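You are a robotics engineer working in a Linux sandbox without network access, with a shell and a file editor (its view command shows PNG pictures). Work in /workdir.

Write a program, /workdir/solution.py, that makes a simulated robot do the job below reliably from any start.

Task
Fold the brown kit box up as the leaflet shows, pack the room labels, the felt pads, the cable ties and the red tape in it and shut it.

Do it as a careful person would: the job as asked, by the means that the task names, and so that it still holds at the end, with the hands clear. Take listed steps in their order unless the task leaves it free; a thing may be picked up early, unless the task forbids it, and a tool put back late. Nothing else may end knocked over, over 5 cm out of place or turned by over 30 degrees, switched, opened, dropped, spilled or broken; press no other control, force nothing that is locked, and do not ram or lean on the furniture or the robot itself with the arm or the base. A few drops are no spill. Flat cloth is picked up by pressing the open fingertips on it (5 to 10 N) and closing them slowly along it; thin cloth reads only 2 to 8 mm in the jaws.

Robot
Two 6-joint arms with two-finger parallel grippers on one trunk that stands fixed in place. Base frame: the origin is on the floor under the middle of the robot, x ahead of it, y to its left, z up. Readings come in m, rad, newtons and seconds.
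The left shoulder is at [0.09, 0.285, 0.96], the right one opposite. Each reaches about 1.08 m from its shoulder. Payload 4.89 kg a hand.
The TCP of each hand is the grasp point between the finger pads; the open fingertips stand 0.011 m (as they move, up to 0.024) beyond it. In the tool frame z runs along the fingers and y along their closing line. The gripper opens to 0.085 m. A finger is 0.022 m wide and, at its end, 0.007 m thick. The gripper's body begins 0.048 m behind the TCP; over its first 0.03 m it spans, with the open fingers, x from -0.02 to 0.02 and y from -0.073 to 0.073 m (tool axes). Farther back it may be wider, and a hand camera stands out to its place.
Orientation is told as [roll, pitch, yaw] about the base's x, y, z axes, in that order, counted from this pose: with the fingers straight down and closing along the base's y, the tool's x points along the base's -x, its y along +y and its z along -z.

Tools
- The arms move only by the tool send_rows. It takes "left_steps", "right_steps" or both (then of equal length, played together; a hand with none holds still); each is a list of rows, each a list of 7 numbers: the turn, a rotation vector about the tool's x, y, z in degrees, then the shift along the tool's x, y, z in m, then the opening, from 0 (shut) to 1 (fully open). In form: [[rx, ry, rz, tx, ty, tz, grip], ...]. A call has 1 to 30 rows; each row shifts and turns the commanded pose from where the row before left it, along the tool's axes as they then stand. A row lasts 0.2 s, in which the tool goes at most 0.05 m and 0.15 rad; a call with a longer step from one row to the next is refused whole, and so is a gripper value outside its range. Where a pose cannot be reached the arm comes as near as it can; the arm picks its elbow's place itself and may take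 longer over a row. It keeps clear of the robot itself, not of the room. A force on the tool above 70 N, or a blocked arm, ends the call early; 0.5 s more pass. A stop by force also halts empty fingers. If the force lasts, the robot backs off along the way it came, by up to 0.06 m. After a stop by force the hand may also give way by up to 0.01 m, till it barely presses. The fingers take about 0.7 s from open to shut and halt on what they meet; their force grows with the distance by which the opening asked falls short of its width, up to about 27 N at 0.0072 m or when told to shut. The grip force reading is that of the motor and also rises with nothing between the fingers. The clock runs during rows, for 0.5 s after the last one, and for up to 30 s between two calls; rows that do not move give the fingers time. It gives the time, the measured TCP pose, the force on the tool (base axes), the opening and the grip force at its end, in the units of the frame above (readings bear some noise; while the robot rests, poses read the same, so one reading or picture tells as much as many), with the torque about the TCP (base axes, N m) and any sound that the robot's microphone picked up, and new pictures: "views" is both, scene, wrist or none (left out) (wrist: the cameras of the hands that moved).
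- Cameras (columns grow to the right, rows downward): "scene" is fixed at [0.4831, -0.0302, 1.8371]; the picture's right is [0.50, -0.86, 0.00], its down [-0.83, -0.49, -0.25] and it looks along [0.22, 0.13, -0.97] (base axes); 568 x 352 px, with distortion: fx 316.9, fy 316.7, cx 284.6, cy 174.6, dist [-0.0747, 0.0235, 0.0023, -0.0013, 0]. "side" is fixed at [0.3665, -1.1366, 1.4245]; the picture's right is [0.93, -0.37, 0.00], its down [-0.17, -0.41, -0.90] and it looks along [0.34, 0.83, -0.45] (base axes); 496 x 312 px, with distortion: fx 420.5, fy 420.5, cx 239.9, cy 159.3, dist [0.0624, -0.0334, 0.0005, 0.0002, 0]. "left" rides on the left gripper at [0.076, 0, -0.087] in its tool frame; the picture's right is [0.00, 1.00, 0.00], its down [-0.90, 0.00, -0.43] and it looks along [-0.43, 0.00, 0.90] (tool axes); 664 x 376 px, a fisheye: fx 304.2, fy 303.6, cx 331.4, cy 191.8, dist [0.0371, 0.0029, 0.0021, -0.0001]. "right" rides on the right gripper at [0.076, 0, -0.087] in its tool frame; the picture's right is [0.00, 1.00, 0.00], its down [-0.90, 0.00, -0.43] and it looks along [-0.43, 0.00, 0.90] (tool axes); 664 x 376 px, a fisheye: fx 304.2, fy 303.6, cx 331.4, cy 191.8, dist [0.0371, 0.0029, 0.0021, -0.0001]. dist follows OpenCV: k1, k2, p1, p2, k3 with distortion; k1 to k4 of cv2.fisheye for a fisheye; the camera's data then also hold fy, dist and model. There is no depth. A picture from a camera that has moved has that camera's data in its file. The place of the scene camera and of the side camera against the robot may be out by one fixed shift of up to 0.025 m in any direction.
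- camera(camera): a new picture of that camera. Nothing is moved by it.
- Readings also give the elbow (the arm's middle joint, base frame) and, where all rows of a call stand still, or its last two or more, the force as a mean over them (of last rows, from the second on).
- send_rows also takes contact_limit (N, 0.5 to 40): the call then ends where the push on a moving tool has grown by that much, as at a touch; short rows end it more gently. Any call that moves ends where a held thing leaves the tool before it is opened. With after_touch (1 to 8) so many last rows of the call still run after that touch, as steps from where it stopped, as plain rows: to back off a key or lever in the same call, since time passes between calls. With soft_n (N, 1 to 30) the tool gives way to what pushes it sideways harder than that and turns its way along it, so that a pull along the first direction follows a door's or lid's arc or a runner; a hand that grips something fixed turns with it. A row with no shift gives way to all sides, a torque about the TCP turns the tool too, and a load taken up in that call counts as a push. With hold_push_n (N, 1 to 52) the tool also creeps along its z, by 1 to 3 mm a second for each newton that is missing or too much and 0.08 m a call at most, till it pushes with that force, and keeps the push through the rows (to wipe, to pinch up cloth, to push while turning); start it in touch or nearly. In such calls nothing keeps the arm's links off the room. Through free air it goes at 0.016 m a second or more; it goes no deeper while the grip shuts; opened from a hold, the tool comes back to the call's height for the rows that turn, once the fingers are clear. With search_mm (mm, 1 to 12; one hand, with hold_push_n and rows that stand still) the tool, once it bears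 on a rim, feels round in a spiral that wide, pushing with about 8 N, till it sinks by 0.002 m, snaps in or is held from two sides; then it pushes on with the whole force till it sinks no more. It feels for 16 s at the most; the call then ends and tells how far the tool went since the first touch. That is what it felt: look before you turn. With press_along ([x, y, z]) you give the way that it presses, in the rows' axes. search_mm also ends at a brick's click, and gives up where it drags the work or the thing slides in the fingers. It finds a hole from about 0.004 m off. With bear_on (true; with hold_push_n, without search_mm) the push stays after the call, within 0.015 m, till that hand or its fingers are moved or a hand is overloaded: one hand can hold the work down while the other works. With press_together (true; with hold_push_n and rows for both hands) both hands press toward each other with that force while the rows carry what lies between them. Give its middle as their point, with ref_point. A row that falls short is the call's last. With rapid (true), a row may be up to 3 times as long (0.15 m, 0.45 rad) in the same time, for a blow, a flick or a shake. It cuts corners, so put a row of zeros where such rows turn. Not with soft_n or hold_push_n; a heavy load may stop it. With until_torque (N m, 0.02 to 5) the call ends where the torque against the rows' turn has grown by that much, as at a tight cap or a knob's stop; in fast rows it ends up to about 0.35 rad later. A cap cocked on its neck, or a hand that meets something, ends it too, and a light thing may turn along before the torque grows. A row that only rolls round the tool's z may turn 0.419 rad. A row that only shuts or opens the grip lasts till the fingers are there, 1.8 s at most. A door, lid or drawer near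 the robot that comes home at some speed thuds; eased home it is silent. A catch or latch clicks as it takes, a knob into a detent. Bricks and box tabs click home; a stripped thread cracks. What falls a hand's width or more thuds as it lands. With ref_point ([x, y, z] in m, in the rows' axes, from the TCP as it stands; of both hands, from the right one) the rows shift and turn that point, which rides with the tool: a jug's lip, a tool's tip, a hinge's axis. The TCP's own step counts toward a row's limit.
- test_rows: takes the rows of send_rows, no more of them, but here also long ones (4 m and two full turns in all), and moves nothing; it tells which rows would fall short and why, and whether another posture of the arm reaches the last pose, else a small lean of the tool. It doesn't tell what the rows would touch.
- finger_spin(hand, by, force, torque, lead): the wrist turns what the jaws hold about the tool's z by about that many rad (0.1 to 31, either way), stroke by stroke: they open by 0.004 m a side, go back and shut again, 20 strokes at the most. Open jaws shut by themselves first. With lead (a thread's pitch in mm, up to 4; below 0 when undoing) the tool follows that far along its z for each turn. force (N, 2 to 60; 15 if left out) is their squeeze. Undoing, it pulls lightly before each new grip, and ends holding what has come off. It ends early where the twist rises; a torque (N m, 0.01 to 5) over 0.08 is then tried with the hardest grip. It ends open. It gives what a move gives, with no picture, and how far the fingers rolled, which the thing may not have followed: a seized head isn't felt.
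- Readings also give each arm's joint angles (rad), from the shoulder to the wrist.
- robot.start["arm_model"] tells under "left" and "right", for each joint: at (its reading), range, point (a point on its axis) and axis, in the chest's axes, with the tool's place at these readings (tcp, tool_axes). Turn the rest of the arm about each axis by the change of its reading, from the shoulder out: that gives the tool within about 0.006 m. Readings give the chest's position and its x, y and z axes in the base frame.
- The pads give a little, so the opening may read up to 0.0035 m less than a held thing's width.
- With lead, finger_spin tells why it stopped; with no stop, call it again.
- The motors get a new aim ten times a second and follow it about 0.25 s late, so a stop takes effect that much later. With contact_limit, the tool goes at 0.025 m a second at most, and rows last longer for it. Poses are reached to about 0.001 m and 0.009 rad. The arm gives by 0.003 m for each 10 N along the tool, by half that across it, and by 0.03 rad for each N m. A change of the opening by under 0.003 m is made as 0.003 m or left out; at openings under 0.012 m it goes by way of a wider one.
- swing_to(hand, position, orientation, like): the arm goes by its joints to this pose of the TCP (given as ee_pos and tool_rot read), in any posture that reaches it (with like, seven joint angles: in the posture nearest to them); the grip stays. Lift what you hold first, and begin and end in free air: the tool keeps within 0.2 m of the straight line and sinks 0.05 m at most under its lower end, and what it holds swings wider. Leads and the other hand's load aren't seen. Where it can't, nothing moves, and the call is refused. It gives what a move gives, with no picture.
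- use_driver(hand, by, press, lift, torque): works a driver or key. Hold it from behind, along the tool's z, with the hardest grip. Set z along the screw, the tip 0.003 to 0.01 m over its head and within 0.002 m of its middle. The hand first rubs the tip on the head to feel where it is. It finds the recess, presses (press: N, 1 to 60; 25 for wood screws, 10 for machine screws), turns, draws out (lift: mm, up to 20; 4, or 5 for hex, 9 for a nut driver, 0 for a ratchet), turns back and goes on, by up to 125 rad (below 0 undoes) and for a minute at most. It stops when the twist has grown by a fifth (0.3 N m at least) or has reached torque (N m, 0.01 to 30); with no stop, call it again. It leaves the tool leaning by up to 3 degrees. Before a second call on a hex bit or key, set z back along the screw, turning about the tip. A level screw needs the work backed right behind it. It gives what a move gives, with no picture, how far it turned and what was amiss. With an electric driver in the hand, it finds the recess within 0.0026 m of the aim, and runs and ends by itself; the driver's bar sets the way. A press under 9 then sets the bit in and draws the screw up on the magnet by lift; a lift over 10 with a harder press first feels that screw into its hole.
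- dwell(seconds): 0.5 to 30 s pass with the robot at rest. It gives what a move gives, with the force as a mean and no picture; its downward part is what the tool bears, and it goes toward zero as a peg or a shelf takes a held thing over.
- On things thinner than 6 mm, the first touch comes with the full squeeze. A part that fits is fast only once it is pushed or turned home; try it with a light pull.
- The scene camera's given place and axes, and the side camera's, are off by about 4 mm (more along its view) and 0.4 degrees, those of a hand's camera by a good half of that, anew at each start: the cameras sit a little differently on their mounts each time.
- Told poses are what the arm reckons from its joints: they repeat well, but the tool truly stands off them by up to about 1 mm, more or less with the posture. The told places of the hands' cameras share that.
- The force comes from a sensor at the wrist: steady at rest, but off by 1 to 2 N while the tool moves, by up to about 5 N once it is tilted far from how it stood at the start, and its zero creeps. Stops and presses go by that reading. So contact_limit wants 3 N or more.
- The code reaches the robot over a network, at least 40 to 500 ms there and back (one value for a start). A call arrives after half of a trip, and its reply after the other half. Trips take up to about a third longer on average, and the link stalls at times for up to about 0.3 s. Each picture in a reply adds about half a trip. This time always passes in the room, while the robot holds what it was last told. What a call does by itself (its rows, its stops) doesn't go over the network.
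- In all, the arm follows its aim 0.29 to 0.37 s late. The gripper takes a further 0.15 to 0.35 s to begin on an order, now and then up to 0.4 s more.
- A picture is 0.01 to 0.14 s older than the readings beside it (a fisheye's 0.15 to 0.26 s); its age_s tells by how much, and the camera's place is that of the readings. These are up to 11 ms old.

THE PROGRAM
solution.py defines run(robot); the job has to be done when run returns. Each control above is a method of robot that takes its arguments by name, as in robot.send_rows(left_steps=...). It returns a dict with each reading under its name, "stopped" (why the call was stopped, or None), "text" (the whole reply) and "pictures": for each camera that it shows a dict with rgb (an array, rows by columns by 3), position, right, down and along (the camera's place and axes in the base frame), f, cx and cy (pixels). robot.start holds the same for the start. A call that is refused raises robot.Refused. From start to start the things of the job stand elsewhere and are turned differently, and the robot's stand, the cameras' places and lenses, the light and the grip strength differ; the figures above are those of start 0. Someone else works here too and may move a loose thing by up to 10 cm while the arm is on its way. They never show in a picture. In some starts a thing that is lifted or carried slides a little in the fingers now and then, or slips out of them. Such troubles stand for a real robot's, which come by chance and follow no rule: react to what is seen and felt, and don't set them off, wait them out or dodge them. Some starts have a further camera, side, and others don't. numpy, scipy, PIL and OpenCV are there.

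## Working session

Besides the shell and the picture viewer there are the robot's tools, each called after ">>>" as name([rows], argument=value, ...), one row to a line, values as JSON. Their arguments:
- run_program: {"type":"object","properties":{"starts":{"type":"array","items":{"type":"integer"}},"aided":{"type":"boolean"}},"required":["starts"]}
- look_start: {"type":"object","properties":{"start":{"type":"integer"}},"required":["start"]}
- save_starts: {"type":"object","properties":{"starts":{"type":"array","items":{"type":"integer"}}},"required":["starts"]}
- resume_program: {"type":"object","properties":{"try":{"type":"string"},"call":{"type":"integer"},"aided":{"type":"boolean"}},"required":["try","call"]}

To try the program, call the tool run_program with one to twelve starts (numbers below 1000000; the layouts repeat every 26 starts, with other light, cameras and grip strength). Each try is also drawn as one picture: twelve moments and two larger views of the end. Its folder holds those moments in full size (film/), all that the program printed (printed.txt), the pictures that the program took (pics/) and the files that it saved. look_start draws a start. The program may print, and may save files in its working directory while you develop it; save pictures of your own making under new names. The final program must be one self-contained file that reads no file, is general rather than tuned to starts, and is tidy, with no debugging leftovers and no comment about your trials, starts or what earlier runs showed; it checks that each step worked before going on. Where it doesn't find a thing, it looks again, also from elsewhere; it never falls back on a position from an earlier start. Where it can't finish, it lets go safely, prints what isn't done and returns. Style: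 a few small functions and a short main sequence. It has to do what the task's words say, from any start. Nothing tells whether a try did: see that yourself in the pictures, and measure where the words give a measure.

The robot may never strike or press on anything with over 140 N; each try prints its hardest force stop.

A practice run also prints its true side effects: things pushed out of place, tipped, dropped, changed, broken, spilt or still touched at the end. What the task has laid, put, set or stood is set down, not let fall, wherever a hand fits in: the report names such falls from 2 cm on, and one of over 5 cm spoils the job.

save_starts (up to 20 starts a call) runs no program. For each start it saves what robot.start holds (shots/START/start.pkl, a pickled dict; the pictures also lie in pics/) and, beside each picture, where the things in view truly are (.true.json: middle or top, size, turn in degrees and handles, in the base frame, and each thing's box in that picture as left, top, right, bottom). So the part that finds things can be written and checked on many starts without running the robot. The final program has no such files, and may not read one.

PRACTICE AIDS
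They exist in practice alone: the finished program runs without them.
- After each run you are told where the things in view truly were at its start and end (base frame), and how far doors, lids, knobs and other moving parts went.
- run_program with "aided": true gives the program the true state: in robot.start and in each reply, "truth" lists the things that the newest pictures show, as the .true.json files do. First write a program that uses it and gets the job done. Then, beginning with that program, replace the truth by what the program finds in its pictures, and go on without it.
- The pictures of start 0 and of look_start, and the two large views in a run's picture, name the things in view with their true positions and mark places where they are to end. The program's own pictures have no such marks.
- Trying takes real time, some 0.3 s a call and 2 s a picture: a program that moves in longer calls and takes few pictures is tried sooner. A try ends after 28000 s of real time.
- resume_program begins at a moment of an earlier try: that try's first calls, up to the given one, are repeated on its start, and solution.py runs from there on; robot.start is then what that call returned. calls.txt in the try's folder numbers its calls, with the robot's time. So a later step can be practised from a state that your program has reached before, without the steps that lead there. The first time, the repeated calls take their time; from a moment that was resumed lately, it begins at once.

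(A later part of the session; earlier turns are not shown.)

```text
pack room labels: stopped in row 15 (left hand): the arm was blocked (forearm on something outside); the commanded pose is now the measured one
pack room labels: stopped in row 5 (left hand): the arm was blocked; the commanded pose is now the measured one
The left hand is not clear: stopped in row 2 (left hand): the arm was blocked; the commanded pose is now the measured one
pack room labels: stopped in row 4 (left hand): the arm was blocked; the commanded pose is now the measured one
The left hand is not clear: stopped in row 3 (left hand): the arm was blocked; the commanded pose is now the measured one
pack room labels: stopped in row 4 (left hand): the arm was blocked; the commanded pose is now the measured one
Not done: pack room labels, and the steps after it.

start 121: the program ran to its end; ended at 880 s after 289 calls; force stops 0; side effects: none; picture: runs/047_start121/film.png
truly, at the start (base frame, m): brown kit box middle [0.784, -0.031, 0.741], turned -159.0 degrees; room labels middle [0.853, 0.402, 0.753], turned -81.0 degrees; brown kit box inside top [0.785, -0.033, 0.743], turned -159.0 degrees; felt pads middle [0.792, 0.34, 0.754], turned -89.0 degrees; cable ties middle [0.66, 0.366, 0.753], turned -82.0 degrees; red tape middle [0.724, 0.398, 0.753], turned -84.0 degrees; goods tray middle [0.761, 0.367, 0.746], turned -84.0 degrees; brown kit box right side middle [0.668, -0.076, 0.741], turned to 0.0 degrees (shut 90.0, open 0.0); brown kit box right front ear middle [0.628, 0.029, 0.741], turned to -0.0 degrees (shut 90.0, open 0.0); brown kit box right back ear middle [0.708, -0.181, 0.741], turned to 0.0 degrees (shut 90.0, open 0.0); brown kit box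 front wall middle [0.743, 0.075, 0.741], turned to -0.0 degrees (shut 90.0, open 0.0); brown kit box wall top middle [0.732, 0.104, 0.741], turned to -0.0 degrees (shut 90.0, open 0.0); brown kit box back wall middle [0.825, -0.138, 0.741], turned to -0.0 degrees (shut 90.0, open 0.0); brown kit box right lid wing middle [0.759, -0.284, 0.741], turned to 0.0 degrees (shut 90.0, open 0.0); brown kit box inner wall middle [0.721, 0.133, 0.741], turned to -0.0 degrees (shut 90.0, open 0.0)
truly, at the end (base frame, m): brown kit box middle [0.709, -0.042, 0.741], turned 179.0 degrees; room labels middle [0.669, -0.07, 0.752], turned 0.0 degrees; brown kit box inside top [0.709, -0.043, 0.743], turned 179.0 degrees; felt pads middle [0.749, -0.069, 0.753], turned 0.0 degrees; cable ties middle [0.671, -0.012, 0.752], turned 0.0 degrees; red tape middle [0.745, -0.009, 0.752], turned 123.0 degrees; brown kit box right lid wing middle [0.617, -0.044, 0.775], turned to 90.3 degrees (shut 90.0, open 0.0); brown kit box wall top middle [0.71, 0.042, 0.797], turned to 90.0 degrees (shut 90.0, open 0.0); brown kit box right side middle [0.612, -0.04, 0.769], turned to 89.3 degrees (shut 90.0, open 0.0); brown kit box lid middle [0.709, -0.049, 0.796], turned to 92.5 degrees (shut 90.0, open 0.0); brown kit box right front ear middle [0.643, 0.043, 0.769], turned to 89.6 degrees (shut 90.0, open 0.0); brown kit box lid flap middle [0.71, 0.034, 0.773], turned to 86.1 degrees (shut 90.0, open 0.0); brown kit box inner wall middle [0.71, 0.039, 0.769], turned to 90.5 degrees (shut 90.0, open 0.0); brown kit box front wall middle [0.71, 0.045, 0.769], turned to 89.5 degrees (shut 90.0, open 0.0); brown kit box right back ear middle [0.64, -0.124, 0.769], turned to 89.5 degrees (shut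 90.0, open 0.0); brown kit box back wall middle [0.707, -0.129, 0.769], turned to 87.7 degrees (shut 90.0, open 0.0)
truly, parts that move: brown kit box right side turns from 90 (shut) to 0 (open) degrees: 0 at the start, 0 to 146.7 on the way, 89.3 at the end; brown kit box right front ear turns from 90 (shut) to 0 (open) degrees: -0 at the start, -27.9 to 146.1 on the way, 89.6 at the end; brown kit box right back ear turns from 90 (shut) to 0 (open) degrees: 0 at the start, -27.9 to 146.9 on the way, 89.5 at the end; brown kit box front wall turns from 90 (shut) to 0 (open) degrees: -0 at the start, -0.1 to 90.7 on the way, 89.5 at the end; brown kit box wall top turns from 90 (shut) to 0 (open) degrees: -0 at the start, -0.3 to 91.6 on the way, 90 at the end; brown kit box back wall turns from 90 (shut) to 0 (open) degrees: -0 at the start, -0 to 90.5 on the way, 87.7 at the end; brown kit box right lid wing turns from 90 (shut) to 0 (open) degrees: 0 at the start, 0 to 152.5 on the way, 90.3 at the end; brown kit box inner wall turns from 90 (shut) to 0 (open) degrees: -0 at the start, -0 to 123.1 on the way, 90.5 at the end
The box is folded, packed and shut.

start 122: the program ran to its end; ended at 824 s after 291 calls; force stops 0; side effects: none; picture: runs/047_start122/film.png
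truly, at the start (base frame, m): brown kit box middle [0.81, -0.044, 0.741], turned -161.0 degrees; room labels middle [0.853, 0.346, 0.753], turned -80.0 degrees; brown kit box inside top [0.81, -0.045, 0.743], turned -161.0 degrees; felt pads middle [0.793, 0.284, 0.754], turned -88.0 degrees; cable ties middle [0.661, 0.308, 0.753], turned -81.0 degrees; red tape middle [0.725, 0.341, 0.753], turned -83.0 degrees; brown kit box right front ear middle [0.655, 0.021, 0.741], turned to -0.0 degrees (shut 90.0, open 0.0); brown kit box right side middle [0.693, -0.085, 0.741], turned to 0.0 degrees (shut 90.0, open 0.0); goods tray middle [0.761, 0.31, 0.746], turned -83.0 degrees; brown kit box right back ear middle [0.73, -0.191, 0.741], turned to 0.0 degrees (shut 90.0, open 0.0); brown kit box front wall middle [0.772, 0.064, 0.741], turned to -0.0 degrees (shut 90.0, open 0.0); brown kit box wall top middle [0.761, 0.093, 0.741], turned to -0.0 degrees (shut 90.0, open 0.0); brown kit box inner wall middle [0.751, 0.122, 0.741], turned to -0.0 degrees (shut 90.0, open 0.0); brown kit box back wall middle [0.848, -0.152, 0.741], turned to -0.0 degrees (shut 90.0, open 0.0); brown kit box right lid wing middle [0.778, -0.295, 0.741], turned to 0.0 degrees (shut 90.0, open 0.0)
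truly, at the end (base frame, m): brown kit box middle [0.711, -0.032, 0.741], turned 180.0 degrees; room labels middle [0.67, -0.06, 0.752], turned 0.0 degrees; brown kit box inside top [0.711, -0.034, 0.743], turned 180.0 degrees; felt pads middle [0.748, -0.059, 0.753], turned 0.0 degrees; cable ties middle [0.672, -0.002, 0.752], turned 0.0 degrees; red tape middle [0.745, 0.001, 0.752], turned 139.0 degrees; brown kit box right lid wing middle [0.619, -0.035, 0.775], turned to 90.4 degrees (shut 90.0, open 0.0); brown kit box wall top middle [0.711, 0.051, 0.797], turned to 89.9 degrees (shut 90.0, open 0.0); brown kit box right side middle [0.614, -0.032, 0.769], turned to 89.3 degrees (shut 90.0, open 0.0); brown kit box lid middle [0.711, -0.039, 0.796], turned to 92.5 degrees (shut 90.0, open 0.0); brown kit box right front ear middle [0.643, 0.052, 0.769], turned to 89.6 degrees (shut 90.0, open 0.0); brown kit box lid flap middle [0.711, 0.044, 0.773], turned to 86.1 degrees (shut 90.0, open 0.0); brown kit box inner wall middle [0.711, 0.048, 0.769], turned to 90.6 degrees (shut 90.0, open 0.0); brown kit box front wall middle [0.711, 0.055, 0.769], turned to 89.5 degrees (shut 90.0, open 0.0); brown kit box right back ear middle [0.643, -0.115, 0.769], turned to 89.5 degrees (shut 90.0, open 0.0); brown kit box back wall middle [0.71, -0.12, 0.769], turned to 87.7 degrees (shut 90.0, open 0.0)
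truly, parts that move: brown kit box right front ear turns from 90 (shut) to 0 (open) degrees: -0 at the start, -27.9 to 146.9 on the way, 89.6 at the end; brown kit box right side turns from 90 (shut) to 0 (open) degrees: 0 at the start, 0 to 146.8 on the way, 89.3 at the end; brown kit box right back ear turns from 90 (shut) to 0 (open) degrees: 0 at the start, -27.9 to 148.2 on the way, 89.5 at the end; brown kit box front wall turns from 90 (shut) to 0 (open) degrees: -0 at the start, -0.1 to 90.7 on the way, 89.5 at the end; brown kit box wall top turns from 90 (shut) to 0 (open) degrees: -0 at the start, -0.4 to 92.8 on the way, 89.9 at the end; brown kit box inner wall turns from 90 (shut) to 0 (open) degrees: -0 at the start, -0 to 122.7 on the way, 90.6 at the end; brown kit box back wall turns from 90 (shut) to 0 (open) degrees: -0 at the start, -0.1 to 90.5 on the way, 87.7 at the end; brown kit box right lid wing turns from 90 (shut) to 0 (open) degrees: 0 at the start, 0 to 152.8 on the way, 90.4 at the end
The box is folded, packed and shut.

start 123: the program ran to its end; ended at 843 s after 297 calls; force stops 0; side effects: none; picture: runs/047_start123/film.png
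truly, at the start (base frame, m): brown kit box middle [0.746, -0.049, 0.741], turned -176.0 degrees; room labels middle [0.885, 0.35, 0.753], turned -88.0 degrees; brown kit box inside top [0.746, -0.05, 0.743], turned -176.0 degrees; felt pads middle [0.817, 0.296, 0.754], turned -96.0 degrees; cable ties middle [0.69, 0.337, 0.753], turned -89.0 degrees; red tape middle [0.757, 0.361, 0.753], turned -91.0 degrees; brown kit box right back ear middle [0.63, -0.169, 0.741], turned to 0.0 degrees (shut 90.0, open 0.0); brown kit box back wall middle [0.754, -0.163, 0.741], turned to -0.0 degrees (shut 90.0, open 0.0); brown kit box right side middle [0.622, -0.057, 0.741], turned to 0.0 degrees (shut 90.0, open 0.0); brown kit box right lid wing middle [0.648, -0.283, 0.741], turned to 0.0 degrees (shut 90.0, open 0.0); brown kit box lid middle [0.761, -0.271, 0.741], turned to 0.0 degrees (shut 90.0, open 0.0); brown kit box left back ear middle [0.877, -0.152, 0.741], turned to 0.0 degrees (shut 90.0, open 0.0); brown kit box right front ear middle [0.614, 0.055, 0.741], turned to -0.0 degrees (shut 90.0, open 0.0); brown kit box front wall middle [0.738, 0.065, 0.741], turned to -0.0 degrees (shut 90.0, open 0.0); brown kit box left side middle [0.87, -0.04, 0.741], turned to 0.0 degrees (shut 90.0, open 0.0); brown kit box left lid wing middle [0.875, -0.267, 0.741], turned to 0.0 degrees (shut 90.0, open 0.0)
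truly, at the end (base frame, m): brown kit box middle [0.71, -0.039, 0.741], turned -179.0 degrees; room labels middle [0.671, -0.071, 0.752], turned 2.0 degrees; brown kit box inside top [0.71, -0.041, 0.743], turned -179.0 degrees; felt pads middle [0.75, -0.067, 0.753], turned 1.0 degrees; cable ties middle [0.67, -0.012, 0.752], turned 1.0 degrees; red tape middle [0.745, -0.005, 0.752], turned 127.0 degrees; brown kit box right lid wing middle [0.618, -0.044, 0.775], turned to 90.6 degrees (shut 90.0, open 0.0); brown kit box wall top middle [0.709, 0.045, 0.797], turned to 89.0 degrees (shut 90.0, open 0.0); brown kit box lid middle [0.71, -0.046, 0.796], turned to 92.5 degrees (shut 90.0, open 0.0); brown kit box right side middle [0.613, -0.04, 0.769], turned to 89.3 degrees (shut 90.0, open 0.0); brown kit box right front ear middle [0.641, 0.044, 0.769], turned to 89.6 degrees (shut 90.0, open 0.0); brown kit box lid flap middle [0.709, 0.037, 0.773], turned to 86.1 degrees (shut 90.0, open 0.0); brown kit box inner wall middle [0.709, 0.041, 0.77], turned to 91.5 degrees (shut 90.0, open 0.0); brown kit box front wall middle [0.709, 0.048, 0.769], turned to 89.5 degrees (shut 90.0, open 0.0); brown kit box right back ear middle [0.643, -0.123, 0.769], turned to 89.5 degrees (shut 90.0, open 0.0); brown kit box back wall middle [0.711, -0.127, 0.769], turned to 87.7 degrees (shut 90.0, open 0.0)
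truly, parts that move: brown kit box right back ear turns from 90 (shut) to 0 (open) degrees: 0 at the start, -30.6 to 146.7 on the way, 89.5 at the end; brown kit box back wall turns from 90 (shut) to 0 (open) degrees: -0 at the start, -0.1 to 90.5 on the way, 87.7 at the end; brown kit box right side turns from 90 (shut) to 0 (open) degrees: 0 at the start, 0 to 147.5 on the way, 89.3 at the end; brown kit box right lid wing turns from 90 (shut) to 0 (open) degrees: 0 at the start, 0 to 153 on the way, 90.6 at the end; brown kit box lid turns from 90 (shut) to 0 (open) degrees: 0 at the start, -1.1 to 92.5 on the way, 92.5 at the end; brown kit box left back ear turns from 90 (shut) to 0 (open) degrees: 0 at the start, -24 to 147.1 on the way, 89.5 at the end; brown kit box right front ear turns from 90 (shut) to 0 (open) degrees: -0 at the start, -30.7 to 148 on the way, 89.6 at the end; brown kit box front wall turns from 90 (shut) to 0 (open) degrees: -0 at the start, -0.1 to 91 on the way, 89.5 at the end
The box is folded, packed and shut.

start 124: the program ran to its end; ended at 921 s after 290 calls; force stops 0; side effects: none; picture: runs/047_start124/film.png
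truly, at the start (base frame, m): brown kit box middle [0.779, 0.016, 0.741], turned 161.0 degrees; room labels middle [0.895, 0.41, 0.753], turned -87.0 degrees; brown kit box inside top [0.779, 0.014, 0.743], turned 161.0 degrees; felt pads middle [0.828, 0.355, 0.754], turned -95.0 degrees; cable ties middle [0.7, 0.395, 0.753], turned -88.0 degrees; red tape middle [0.767, 0.42, 0.753], turned -90.0 degrees; brown kit box right lid wing middle [0.597, -0.16, 0.741], turned to 0.0 degrees (shut 90.0, open 0.0); brown kit box right back ear middle [0.625, -0.049, 0.741], turned to 0.0 degrees (shut 90.0, open 0.0); brown kit box lid middle [0.705, -0.195, 0.741], turned to 0.0 degrees (shut 90.0, open 0.0); brown kit box back wall middle [0.741, -0.092, 0.741], turned to -0.0 degrees (shut 90.0, open 0.0); brown kit box right side middle [0.662, 0.057, 0.741], turned to 0.0 degrees (shut 90.0, open 0.0)
truly, at the end (base frame, m): brown kit box middle [0.711, -0.045, 0.741], turned 179.0 degrees; room labels middle [0.671, -0.075, 0.752], turned -1.0 degrees; brown kit box inside top [0.711, -0.046, 0.743], turned 179.0 degrees; felt pads middle [0.75, -0.073, 0.753], turned 179.0 degrees; cable ties middle [0.672, -0.017, 0.752], turned -1.0 degrees; red tape middle [0.746, -0.012, 0.752], turned -144.0 degrees; brown kit box right lid wing middle [0.619, -0.047, 0.775], turned to 90.4 degrees (shut 90.0, open 0.0); brown kit box wall top middle [0.712, 0.039, 0.797], turned to 89.5 degrees (shut 90.0, open 0.0); brown kit box right side middle [0.614, -0.044, 0.769], turned to 89.3 degrees (shut 90.0, open 0.0); brown kit box lid middle [0.711, -0.052, 0.796], turned to 92.4 degrees (shut 90.0, open 0.0); brown kit box right front ear middle [0.645, 0.039,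 0.769], turned to 89.6 degrees (shut 90.0, open 0.0); brown kit box lid flap middle [0.712, 0.031, 0.773], turned to 86.1 degrees (shut 90.0, open 0.0); brown kit box inner wall middle [0.712, 0.036, 0.769], turned to 90.9 degrees (shut 90.0, open 0.0); brown kit box front wall middle [0.712, 0.042, 0.769], turned to 89.5 degrees (shut 90.0, open 0.0); brown kit box right back ear middle [0.643, -0.127, 0.769], turned to 89.5 degrees (shut 90.0, open 0.0); brown kit box back wall middle [0.71, -0.132, 0.769], turned to 87.7 degrees (shut 90.0, open 0.0)
truly, parts that move: brown kit box right lid wing turns from 90 (shut) to 0 (open) degrees: 0 at the start, 0 to 152.6 on the way, 90.4 at the end; brown kit box right back ear turns from 90 (shut) to 0 (open) degrees: 0 at the start, -27.9 to 147.2 on the way, 89.5 at the end; brown kit box lid turns from 90 (shut) to 0 (open) degrees: 0 at the start, -1.6 to 92.5 on the way, 92.4 at the end; brown kit box back wall turns from 90 (shut) to 0 (open) degrees: -0 at the start, -0.3 to 90.5 on the way, 87.7 at the end; brown kit box right side turns from 90 (shut) to 0 (open) degrees: 0 at the start, 0 to 146.6 on the way, 89.3 at the end; brown kit box right front ear turns from 90 (shut) to 0 (open) degrees: -0 at the start, -27.9 to 147.5 on the way, 89.6 at the end; brown kit box inner wall turns from 90 (shut) to 0 (open) degrees: -0 at the start, -0 to 124 on the way, 90.9 at the end; brown kit box wall top turns from 90 (shut) to 0 (open) degrees: -0 at the start, -1.1 to 92 on the way, 89.5 at the end
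The box is folded, packed and shut.

start 125: the program ran to its end; ended at 857 s after 300 calls; force stops 0; side effects: none; picture: runs/047_start125/film.png
truly, at the start (base frame, m): brown kit box middle [0.765, 0.047, 0.741], turned 180.0 degrees; room labels middle [0.913, 0.394, 0.753], turned -79.0 degrees; brown kit box inside top [0.765, 0.045, 0.743], turned 180.0 degrees; felt pads middle [0.855, 0.33, 0.754], turned -87.0 degrees; cable ties middle [0.722, 0.352, 0.753], turned -80.0 degrees; red tape middle [0.785, 0.386, 0.753], turned -82.0 degrees; brown kit box right back ear middle [0.641, -0.066, 0.741], turned to 0.0 degrees (shut 90.0, open 0.0); brown kit box right side middle [0.641, 0.047, 0.741], turned to -0.0 degrees (shut 90.0, open 0.0); brown kit box right lid wing middle [0.652, -0.18, 0.741], turned to 0.0 degrees (shut 90.0, open 0.0); brown kit box back wall middle [0.765, -0.067, 0.741], turned to -0.0 degrees (shut 90.0, open 0.0); brown kit box right front ear middle [0.641, 0.159, 0.741], turned to -0.0 degrees (shut 90.0, open 0.0); brown kit box lid middle [0.765, -0.176, 0.741], turned to 0.0 degrees (shut 90.0, open 0.0); goods tray middle [0.823, 0.356, 0.746], turned -82.0 degrees; brown kit box front wall middle [0.765, 0.161, 0.741], turned to -0.0 degrees (shut 90.0, open 0.0)
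truly, at the end (base frame, m): brown kit box middle [0.735, -0.049, 0.741], turned 178.0 degrees; room labels middle [0.695, -0.078, 0.752], turned -2.0 degrees; brown kit box inside top [0.735, -0.05, 0.743], turned 178.0 degrees; felt pads middle [0.775, -0.078, 0.753], turned -1.0 degrees; cable ties middle [0.697, -0.02, 0.752], turned -1.0 degrees; red tape middle [0.772, -0.019, 0.752], turned 127.0 degrees; brown kit box right lid wing middle [0.644, -0.05, 0.775], turned to 90.9 degrees (shut 90.0, open 0.0); brown kit box wall top middle [0.738, 0.035, 0.797], turned to 88.5 degrees (shut 90.0, open 0.0); brown kit box lid middle [0.735, -0.056, 0.796], turned to 92.4 degrees (shut 90.0, open 0.0); brown kit box right side middle [0.639, -0.046, 0.769], turned to 89.3 degrees (shut 90.0, open 0.0); brown kit box right front ear middle [0.67, 0.037, 0.769], turned to 89.6 degrees (shut 90.0, open 0.0); brown kit box lid flap middle [0.738, 0.027, 0.773], turned to 86.1 degrees (shut 90.0, open 0.0); brown kit box inner wall middle [0.738, 0.031, 0.77], turned to 92.0 degrees (shut 90.0, open 0.0); brown kit box front wall middle [0.738, 0.038, 0.769], turned to 89.5 degrees (shut 90.0, open 0.0); brown kit box right back ear middle [0.666, -0.13, 0.769], turned to 89.5 degrees (shut 90.0, open 0.0); brown kit box back wall middle [0.733, -0.136, 0.769], turned to 87.7 degrees (shut 90.0, open 0.0)
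truly, parts that move: brown kit box right back ear turns from 90 (shut) to 0 (open) degrees: 0 at the start, -27.9 to 146.5 on the way, 89.5 at the end; brown kit box right side turns from 90 (shut) to 0 (open) degrees: -0 at the start, -0 to 146.9 on the way, 89.3 at the end; brown kit box right lid wing turns from 90 (shut) to 0 (open) degrees: 0 at the start, 0 to 153.6 on the way, 90.9 at the end; brown kit box back wall turns from 90 (shut) to 0 (open) degrees: -0 at the start, -0 to 90.5 on the way, 87.7 at the end; brown kit box right front ear turns from 90 (shut) to 0 (open) degrees: -0 at the start, -27.9 to 147.4 on the way, 89.6 at the end; brown kit box lid turns from 90 (shut) to 0 (open) degrees: 0 at the start, -1 to 92.4 on the way, 92.4 at the end; brown kit box front wall turns from 90 (shut) to 0 (open) degrees: -0 at the start, -0.1 to 91 on the way, 89.5 at the end; brown kit box inner wall turns from 90 (shut) to 0 (open) degrees: -0 at the start, -0 to 124.5 on the way, 92 at the end
pack room labels: the room labels is not between the fingers
The box is folded, packed and shut.

start 126: the program ran to its end; ended at 916 s after 339 calls; force stops 0; side effects: none; picture: runs/047_start126/film.png
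truly, at the start (base frame, m): brown kit box middle [0.796, -0.082, 0.741], turned 164.0 degrees; room labels middle [0.895, 0.31, 0.753], turned -87.0 degrees; brown kit box inside top [0.795, -0.083, 0.743], turned 164.0 degrees; felt pads middle [0.828, 0.255, 0.754], turned -95.0 degrees; cable ties middle [0.7, 0.295, 0.753], turned -88.0 degrees; red tape middle [0.767, 0.32, 0.753], turned -90.0 degrees; brown kit box right back ear middle [0.645, -0.155, 0.741], turned to 0.0 degrees (shut 90.0, open 0.0); brown kit box right side middle [0.677, -0.046, 0.741], turned to 0.0 degrees (shut 90.0, open 0.0); brown kit box right lid wing middle [0.623, -0.267, 0.741], turned to 0.0 degrees (shut 90.0, open 0.0); brown kit box back wall middle [0.764, -0.191, 0.741], turned to -0.0 degrees (shut 90.0, open 0.0); brown kit box right front ear middle [0.709, 0.061, 0.741], turned to -0.0 degrees (shut 90.0, open 0.0); brown kit box lid middle [0.733, -0.296, 0.741], turned to 0.0 degrees (shut 90.0, open 0.0); brown kit box front wall middle [0.828, 0.028, 0.741], turned to -0.0 degrees (shut 90.0, open 0.0); brown kit box wall top middle [0.837, 0.058, 0.741], turned to -0.0 degrees (shut 90.0, open 0.0); brown kit box left back ear middle [0.883, -0.225, 0.741], turned to 0.0 degrees (shut 90.0, open 0.0); brown kit box lid flap middle [0.703, -0.396, 0.741], turned to 0.0 degrees (shut 90.0, open 0.0)
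truly, at the end (base frame, m): brown kit box middle [0.706, -0.034, 0.741], turned -180.0 degrees; room labels middle [0.669, -0.064, 0.752], turned 1.0 degrees; brown kit box inside top [0.706, -0.036, 0.743], turned -180.0 degrees; felt pads middle [0.745, -0.06, 0.753], turned 180.0 degrees; cable ties middle [0.668, -0.005, 0.752], turned 0.0 degrees; red tape middle [0.741, 0.0, 0.752], turned 147.0 degrees; brown kit box right lid wing middle [0.614, -0.039, 0.775], turned to 90.7 degrees (shut 90.0, open 0.0); brown kit box wall top middle [0.705, 0.049, 0.797], turned to 89.3 degrees (shut 90.0, open 0.0); brown kit box lid middle [0.706, -0.042, 0.796], turned to 92.5 degrees (shut 90.0, open 0.0); brown kit box right side middle [0.609, -0.035, 0.769], turned to 89.3 degrees (shut 90.0, open 0.0); brown kit box right front ear middle [0.638, 0.048, 0.769], turned to 89.6 degrees (shut 90.0, open 0.0); brown kit box lid flap middle [0.705, 0.041, 0.773], turned to 86.1 degrees (shut 90.0, open 0.0); brown kit box inner wall middle [0.705, 0.046, 0.77], turned to 91.2 degrees (shut 90.0, open 0.0); brown kit box front wall middle [0.705, 0.052, 0.769], turned to 89.5 degrees (shut 90.0, open 0.0); brown kit box right back ear middle [0.639, -0.118, 0.769], turned to 89.5 degrees (shut 90.0, open 0.0); brown kit box back wall middle [0.706, -0.122, 0.769], turned to 87.7 degrees (shut 90.0, open 0.0)
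truly, parts that move: brown kit box right back ear turns from 90 (shut) to 0 (open) degrees: 0 at the start, -27.4 to 146.7 on the way, 89.5 at the end; brown kit box right side turns from 90 (shut) to 0 (open) degrees: 0 at the start, 0 to 146.1 on the way, 89.3 at the end; brown kit box right lid wing turns from 90 (shut) to 0 (open) degrees: 0 at the start, 0 to 153 on the way, 90.7 at the end; brown kit box back wall turns from 90 (shut) to 0 (open) degrees: -0 at the start, -0.1 to 90.4 on the way, 87.7 at the end; brown kit box right front ear turns from 90 (shut) to 0 (open) degrees: -0 at the start, -27.5 to 146.6 on the way, 89.6 at the end; brown kit box lid turns from 90 (shut) to 0 (open) degrees: 0 at the start, -1.3 to 92.5 on the way, 92.5 at the end; brown kit box front wall turns from 90 (shut) to 0 (open) degrees: -0 at the start, -0.1 to 90.7 on the way, 89.5 at the end; brown kit box wall top turns from 90 (shut) to 0 (open) degrees: -0 at the start, -0.7 to 92.2 on the way, 89.3 at the end
The box is folded, packed and shut.

start 127: the program ran to its end; ended at 831 s after 291 calls; force stops 0; side effects: none; picture: runs/047_start127/film.png
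truly, at the start (base frame, m): brown kit box middle [0.811, -0.09, 0.741], turned 172.0 degrees; room labels middle [0.895, 0.31, 0.753], turned -87.0 degrees; brown kit box inside top [0.811, -0.092, 0.743], turned 172.0 degrees; felt pads middle [0.828, 0.255, 0.754], turned -95.0 degrees; cable ties middle [0.7, 0.295, 0.753], turned -88.0 degrees; red tape middle [0.767, 0.32, 0.753], turned -90.0 degrees; brown kit box right side middle [0.688, -0.073, 0.741], turned to 0.0 degrees (shut 90.0, open 0.0); brown kit box right back ear middle [0.673, -0.185, 0.741], turned to 0.0 degrees (shut 90.0, open 0.0); brown kit box right front ear middle [0.704, 0.038, 0.741], turned to -0.0 degrees (shut 90.0, open 0.0); brown kit box right lid wing middle [0.668, -0.3, 0.741], turned to 0.0 degrees (shut 90.0, open 0.0); brown kit box back wall middle [0.796, -0.204, 0.741], turned to -0.0 degrees (shut 90.0, open 0.0); brown kit box lid middle [0.781, -0.312, 0.741], turned to 0.0 degrees (shut 90.0, open 0.0); brown kit box front wall middle [0.827, 0.023, 0.741], turned to -0.0 degrees (shut 90.0, open 0.0); brown kit box wall top middle [0.831, 0.053, 0.741], turned to -0.0 degrees (shut 90.0, open 0.0); brown kit box inner wall middle [0.835, 0.083, 0.741], turned to -0.0 degrees (shut 90.0, open 0.0); brown kit box left side middle [0.934, -0.108, 0.741], turned to 0.0 degrees (shut 90.0, open 0.0)
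truly, at the end (base frame, m): brown kit box middle [0.707, -0.036, 0.741], turned 180.0 degrees; room labels middle [0.67, -0.063, 0.752], turned 0.0 degrees; brown kit box inside top [0.707, -0.037, 0.743], turned 180.0 degrees; felt pads middle [0.747, -0.061, 0.753], turned -2.0 degrees; cable ties middle [0.67, -0.005, 0.752], turned 0.0 degrees; red tape middle [0.743, 0.0, 0.752], turned 139.0 degrees; brown kit box right lid wing middle [0.615, -0.039, 0.775], turned to 90.0 degrees (shut 90.0, open 0.0); brown kit box wall top middle [0.708, 0.048, 0.797], turned to 89.1 degrees (shut 90.0, open 0.0); brown kit box lid middle [0.707, -0.043, 0.796], turned to 92.4 degrees (shut 90.0, open 0.0); brown kit box right side middle [0.61, -0.035, 0.769], turned to 89.3 degrees (shut 90.0, open 0.0); brown kit box right front ear middle [0.64, 0.048, 0.769], turned to 89.6 degrees (shut 90.0, open 0.0); brown kit box lid flap middle [0.707, 0.04, 0.773], turned to 86.1 degrees (shut 90.0, open 0.0); brown kit box inner wall middle [0.707, 0.045, 0.77], turned to 91.4 degrees (shut 90.0, open 0.0); brown kit box front wall middle [0.708, 0.051, 0.769], turned to 89.5 degrees (shut 90.0, open 0.0); brown kit box right back ear middle [0.639, -0.119, 0.769], turned to 89.5 degrees (shut 90.0, open 0.0); brown kit box back wall middle [0.706, -0.123, 0.769], turned to 87.7 degrees (shut 90.0, open 0.0)
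truly, parts that move: brown kit box right side turns from 90 (shut) to 0 (open) degrees: 0 at the start, 0 to 146.7 on the way, 89.3 at the end; brown kit box right back ear turns from 90 (shut) to 0 (open) degrees: 0 at the start, -27.9 to 146 on the way, 89.5 at the end; brown kit box right front ear turns from 90 (shut) to 0 (open) degrees: -0 at the start, -27.9 to 146.9 on the way, 89.6 at the end; brown kit box right lid wing turns from 90 (shut) to 0 (open) degrees: 0 at the start, 0 to 152 on the way, 90 at the end; brown kit box back wall turns from 90 (shut) to 0 (open) degrees: -0 at the start, -0.7 to 90.4 on the way, 87.7 at the end; brown kit box lid turns from 90 (shut) to 0 (open) degrees: 0 at the start, -1.5 to 92.5 on the way, 92.4 at the end; brown kit box front wall turns from 90 (shut) to 0 (open) degrees: -0 at the start, -0.1 to 91 on the way, 89.5 at the end; brown kit box wall top turns from 90 (shut) to 0 (open) degrees: -0 at the start, -0.3 to 92 on the way, 89.1 at the end
The box is folded, packed and shut.

start 129: the program ran to its end; ended at 895 s after 294 calls; force stops 0; side effects: none; picture: runs/047_start129/film.png
truly, at the start (base frame, m): brown kit box middle [0.808, -0.068, 0.741], turned 154.0 degrees; room labels middle [0.781, 0.25, 0.753], turned -166.0 degrees; brown kit box inside top [0.808, -0.069, 0.743], turned 154.0 degrees; felt pads middle [0.714, 0.305, 0.754], turned -174.0 degrees; cable ties middle [0.729, 0.439, 0.753], turned -167.0 degrees; red tape middle [0.766, 0.378, 0.753], turned -169.0 degrees; brown kit box right back ear middle [0.648, -0.116, 0.741], turned to 0.0 degrees (shut 90.0, open 0.0); brown kit box right lid wing middle [0.608, -0.223, 0.741], turned to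 0.0 degrees (shut 90.0, open 0.0); brown kit box right side middle [0.696, -0.014, 0.741], turned to 0.0 degrees (shut 90.0, open 0.0); brown kit box back wall middle [0.759, -0.171, 0.741], turned to -0.0 degrees (shut 90.0, open 0.0); brown kit box lid middle [0.712, -0.269, 0.741], turned to 0.0 degrees (shut 90.0, open 0.0); goods tray middle [0.738, 0.339, 0.746], turned -169.0 degrees; brown kit box lid flap middle [0.667, -0.363, 0.741], turned to 0.0 degrees (shut 90.0, open 0.0); brown kit box right front ear middle [0.745, 0.087, 0.741], turned to -0.0 degrees (shut 90.0, open 0.0); brown kit box left lid wing middle [0.813, -0.321, 0.741], turned to 0.0 degrees (shut 90.0, open 0.0); brown kit box left back ear middle [0.872, -0.223, 0.741], turned to 0.0 degrees (shut 90.0, open 0.0)
truly, at the end (base frame, m): brown kit box middle [0.711, -0.046, 0.741], turned 179.0 degrees; room labels middle [0.672, -0.077, 0.752], turned 179.0 degrees; brown kit box inside top [0.711, -0.048, 0.743], turned 179.0 degrees; felt pads middle [0.75, -0.075, 0.753], turned 179.0 degrees; cable ties middle [0.674, -0.018, 0.752], turned 179.0 degrees; red tape middle [0.747, -0.014, 0.752], turned -176.0 degrees; brown kit box right lid wing middle [0.619, -0.049, 0.775], turned to 91.2 degrees (shut 90.0, open 0.0); brown kit box wall top middle [0.712, 0.037, 0.797], turned to 89.1 degrees (shut 90.0, open 0.0); brown kit box lid middle [0.71, -0.054, 0.796], turned to 92.5 degrees (shut 90.0, open 0.0); brown kit box right side middle [0.614, -0.045, 0.769], turned to 89.3 degrees (shut 90.0, open 0.0); brown kit box right front ear middle [0.644, 0.038, 0.769], turned to 89.6 degrees (shut 90.0, open 0.0); brown kit box lid flap middle [0.712, 0.029, 0.773], turned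 to 86.1 degrees (shut 90.0, open 0.0); brown kit box inner wall middle [0.712, 0.034, 0.77], turned to 91.4 degrees (shut 90.0, open 0.0); brown kit box front wall middle [0.712, 0.04, 0.769], turned to 89.5 degrees (shut 90.0, open 0.0); brown kit box right back ear middle [0.642, -0.129, 0.769], turned to 89.5 degrees (shut 90.0, open 0.0); brown kit box back wall middle [0.709, -0.134, 0.769], turned to 87.7 degrees (shut 90.0, open 0.0)
truly, parts that move: brown kit box right back ear turns from 90 (shut) to 0 (open) degrees: 0 at the start, -27.8 to 147.7 on the way, 89.5 at the end; brown kit box right lid wing turns from 90 (shut) to 0 (open) degrees: 0 at the start, 0 to 153.9 on the way, 91.2 at the end; brown kit box right side turns from 90 (shut) to 0 (open) degrees: 0 at the start, 0 to 146.3 on the way, 89.3 at the end; brown kit box back wall turns from 90 (shut) to 0 (open) degrees: -0 at the start, -0 to 90.5 on the way, 87.7 at the end; brown kit box lid turns from 90 (shut) to 0 (open) degrees: 0 at the start, -1.5 to 92.5 on the way, 92.5 at the end; brown kit box lid flap turns from 90 (shut) to 0 (open) degrees: 0 at the start, -0.7 to 108.6 on the way, 86.1 at the end; brown kit box right front ear turns from 90 (shut) to 0 (open) degrees: -0 at the start, -27.8 to 147.3 on the way, 89.6 at the end; brown kit box left lid wing turns from 90 (shut) to 0 (open) degrees: 0 at the start, 0 to 153.2 on the way, 90.8 at the end
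The box is folded, packed and shut.

start 142: the program ran to its end; ended at 943 s after 298 calls; force stops 0; side effects: none; picture: runs/047_start142/film.png
truly, at the start (base frame, m): brown kit box middle [0.803, 0.038, 0.741], turned 179.0 degrees; room labels middle [0.792, 0.48, 0.753], turned 1.0 degrees; brown kit box inside top [0.803, 0.036, 0.743], turned 179.0 degrees; felt pads middle [0.844, 0.411, 0.754], turned -7.0 degrees; cable ties middle [0.799, 0.285, 0.753], turned 0.0 degrees; red tape middle [0.776, 0.353, 0.753], turned -2.0 degrees; brown kit box right back ear middle [0.676, -0.072, 0.741], turned to 0.0 degrees (shut 90.0, open 0.0); brown kit box right lid wing middle [0.684, -0.187, 0.741], turned to 0.0 degrees (shut 90.0, open 0.0); brown kit box right side middle [0.679, 0.04, 0.741], turned to 0.0 degrees (shut 90.0, open 0.0); brown kit box back wall middle [0.8, -0.077, 0.741], turned to -0.0 degrees (shut 90.0, open 0.0); brown kit box lid middle [0.798, -0.186, 0.741], turned to 0.0 degrees (shut 90.0, open 0.0); brown kit box right front ear middle [0.682, 0.153, 0.741], turned to -0.0 degrees (shut 90.0, open 0.0); brown kit box lid flap middle [0.795, -0.29, 0.741], turned to 0.0 degrees (shut 90.0, open 0.0); brown kit box left back ear middle [0.924, -0.078, 0.741], turned to 0.0 degrees (shut 90.0, open 0.0); brown kit box front wall middle [0.806, 0.152, 0.741], turned to -0.0 degrees (shut 90.0, open 0.0); brown kit box left lid wing middle [0.911, -0.192, 0.741], turned to 0.0 degrees (shut 90.0, open 0.0)
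truly, at the end (base frame, m): brown kit box middle [0.734, -0.044, 0.741], turned 179.0 degrees; room labels middle [0.694, -0.073, 0.752], turned 0.0 degrees; brown kit box inside top [0.734, -0.046, 0.743], turned 179.0 degrees; felt pads middle [0.774, -0.071, 0.753], turned 0.0 degrees; cable ties middle [0.695, -0.015, 0.752], turned 0.0 degrees; red tape middle [0.77, -0.011, 0.752], turned -131.0 degrees; brown kit box right lid wing middle [0.642, -0.046, 0.775], turned to 90.2 degrees (shut 90.0, open 0.0); brown kit box wall top middle [0.735, 0.04, 0.797], turned to 89.4 degrees (shut 90.0, open 0.0); brown kit box lid middle [0.734, -0.051, 0.796], turned to 92.5 degrees (shut 90.0, open 0.0); brown kit box right side middle [0.637, -0.043, 0.769], turned to 89.3 degrees (shut 90.0, open 0.0); brown kit box right front ear middle [0.668, 0.04, 0.769], turned to 89.6 degrees (shut 90.0, open 0.0); brown kit box lid flap middle [0.735, 0.032, 0.773], turned to 86.1 degrees (shut 90.0, open 0.0); brown kit box inner wall middle [0.735, 0.036, 0.769], turned to 91.1 degrees (shut 90.0, open 0.0); brown kit box front wall middle [0.735, 0.043, 0.769], turned to 89.5 degrees (shut 90.0, open 0.0); brown kit box right back ear middle [0.666, -0.127, 0.769], turned to 89.5 degrees (shut 90.0, open 0.0); brown kit box back wall middle [0.733, -0.132, 0.769], turned to 87.7 degrees (shut 90.0, open 0.0)
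truly, parts that move: brown kit box right back ear turns from 90 (shut) to 0 (open) degrees: 0 at the start, -27.9 to 146.4 on the way, 89.5 at the end; brown kit box right lid wing turns from 90 (shut) to 0 (open) degrees: 0 at the start, 0 to 152.3 on the way, 90.2 at the end; brown kit box right side turns from 90 (shut) to 0 (open) degrees: 0 at the start, 0 to 146.7 on the way, 89.3 at the end; brown kit box back wall turns from 90 (shut) to 0 (open) degrees: -0 at the start, -0 to 90.5 on the way, 87.7 at the end; brown kit box lid turns from 90 (shut) to 0 (open) degrees: 0 at the start, -1 to 92.5 on the way, 92.5 at the end; brown kit box right front ear turns from 90 (shut) to 0 (open) degrees: -0 at the start, -27.9 to 147.2 on the way, 89.6 at the end; brown kit box lid flap turns from 90 (shut) to 0 (open) degrees: 0 at the start, -1.3 to 106.5 on the way, 86.1 at the end; brown kit box left back ear turns from 90 (shut) to 0 (open) degrees: 0 at the start, -24.9 to 146.1 on the way, 89.5 at the end
The box is folded, packed and shut.
```

```bash
cd /workdir; dev/sm 047 | grep -v "fold_wing\|fold_flap\|open_lid" | cut -c1-190; sed -n '/open_lid/,$p' runs/047_start117/log.txt | cut -c1-150
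```

```text
== runs/047_start117 332 901.3 s send_rows
   c286 t797 shut_lid | !! c308 stopped in row 13 (left hand): the force on the tool passed
   c286 t797 shut_lid | TROUBLE c308 Trouble('stopped in row 13 (left hand): the force on the tool passed its limit at 75 N (the readings are from after t
   c312 t853 shut_lid | v52 l  err [ 2.9  0.1 -0.1] BW=52/86 LID=35/78 FLAP=55/91
   c312 t853 shut_lid | TROUBLE c316 Trouble('the front wall is not between the fingers')
   c320 t872 shut_lid | TROUBLE c324 Trouble('the front wall is not between the fingers')
   c326 t886 shut_lid | v54 l  err [-49.3  15.6   0. ] BW=53/86 LID=35/78 FLAP=55/91
   c326 t886 shut_lid | TROUBLE c330 Trouble('the front wall is not between the fingers')
== runs/047_start119 339 1006.3 s camera
   c121 t399 roll_front_wall | !! c152 stopped in row 2 (right hand): the force on the tool passed
   c121 t399 roll_front_wall | TROUBLE c152 Trouble('stopped in row 2 (right hand): the force on the tool passed its limit at 70 N (the readings are from after t
== runs/047_start120 247 695.1 s send_rows
   c235 t674 pack room labels | !! c236 stopped in row 15 (left hand): the arm was blocked (forearm
   c235 t674 pack room labels | TROUBLE c236 Trouble('stopped in row 15 (left hand): the arm was blocked (forearm on something outside); the commanded pose is now
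   c238 t682 pack room labels | !! c239 stopped in row 5 (left hand): the arm was blocked; the comma
   c238 t682 pack room labels | TROUBLE c239 Trouble('stopped in row 5 (left hand): the arm was blocked; the commanded pose is now the measured one')
   c238 t682 pack room labels | !! c241 stopped in row 2 (left hand): the arm was blocked; the comma
   c241 t686 pack room labels | !! c242 stopped in row 4 (left hand): the arm was blocked; the comma
   c241 t686 pack room labels | TROUBLE c242 Trouble('stopped in row 4 (left hand): the arm was blocked; the commanded pose is now the measured one')
   c241 t686 pack room labels | !! c244 stopped in row 3 (left hand): the arm was blocked; the comma
   c244 t690 pack room labels | !! c245 stopped in row 4 (left hand): the arm was blocked; the comma
   c244 t690 pack room labels | TROUBLE c245 Trouble('stopped in row 4 (left hand): the arm was blocked; the commanded pose is now the measured one')
== runs/047_start121 289 879.8 s camera
== runs/047_start122 291 824.1 s camera
== runs/047_start123 297 842.9 s camera
== runs/047_start124 290 920.3 s camera
== runs/047_start125 300 856.7 s camera
   c237 t706 pack room labels | TROUBLE c242 Trouble('the room labels is not between the fingers')
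== runs/047_start126 339 916.1 s camera
== runs/047_start127 291 831.1 s camera
== runs/047_start129 294 894.8 s camera
== runs/047_start142 298 942.6 s camera
c205 t591 open_lid
  v28 r  err [ 0.8 -0.1 -0.1] BW=-1/2
  v29 l  err [ 0.6 -1.1 -0.1] WT=90/85 BW=35/43 LID=25/18
c220 t640 pack felt pads
  v30 felt pads (55, 45, 20) fit 0.93 box [-130.4 -386.9] [ 0.4 -0.8] 0.26141682890988704 0
  v31 felt pads (55, 45, 20) fit 0.81 box [-36.9  28.7] [-2.1 -1.5] 1.2041790634449399 0
c230 t666 pack red tape
  v32 red tape (54, 54, 19) fit 0.97 box [ -65.3 -447.1] [ 1.5 -0.3] -37.586098846439484 0
  v33 red tape (54, 54, 19) fit 0.92 box [-35.6 -31.6] [-0.2 -1.2] -38.10591665500212 0
c240 t692 pack room labels
  v34 room labels (70, 45, 18) fit 0.97 box [-193.3 -446.8] [ 0.5 -1.2] -0.2668195118518497 0
  v35 room labels (70, 45, 18) fit 0.94 box [38.1 29.9] [ 1.  -1.3] 0.8052966491932239 0
c250 t716 pack cable ties
  v36 cable ties (80, 30, 18) fit 0.97 box [   0.3 -417.4] [ 0.4 -0.8] -0.20347846556558125 0
  v37 cable ties (80, 30, 18) fit 0.91 box [ 39.2 -27.6] [-1.1 -0.8] 0.08221461803009333 0
c260 t741 check_goods
  v38 l  err [ 0.  -1.5 -0.2] WT=90/85 BW=34/43 LID=25/18
  v41 felt pads (55, 45, 20) fit 0.81 box [-37.   28.6] [-1.5 -1.8] -0.5037628160483223 0
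  v42 l  err [ 0.  -1.4  0. ] WT=90/85 BW=33/43 LID=27/18
  v46 felt pads (55, 45, 20) fit 0.82 box [-36.9  28.8] [-1.6 -1.9] -0.5859684697303464 0
  v47 l  err [-0.2 -1.3 -0.1] WT=90/85 BW=33/43 LID=27/18
  v50 felt pads (55, 45, 20) fit 0.80 box [-36.8  27.5] [-1.9 -0.6] 1.0753498970533997 0
c286 t797 shut_lid
  v51 l  err [-0.  -1.6  0. ] WT=90/85 BW=33/43 LID=27/18
   !! c308 stopped in row 13 (left hand): the force on the tool passed 
  TROUBLE c308 Trouble('stopped in row 13 (left hand): the force on the tool passed its limit at 75 N (the readings are from after the stop); the comm
c312 t853 shut_lid
  v52 l  err [ 2.9  0.1 -0.1] BW=52/86 LID=35/78 FLAP=55/91
  TROUBLE c316 Trouble('the front wall is not between the fingers')
c320 t872 shut_lid
  v53 l  err [ 2.  -0.5  0.3] BW=53/86 LID=35/78 FLAP=55/91
  TROUBLE c324 Trouble('the front wall is not between the fingers')
c326 t886 shut_lid
  v54 l  err [-49.3  15.6   0. ] BW=53/86 LID=35/78 FLAP=55/91
  TROUBLE c330 Trouble('the front wall is not between the fingers')
```

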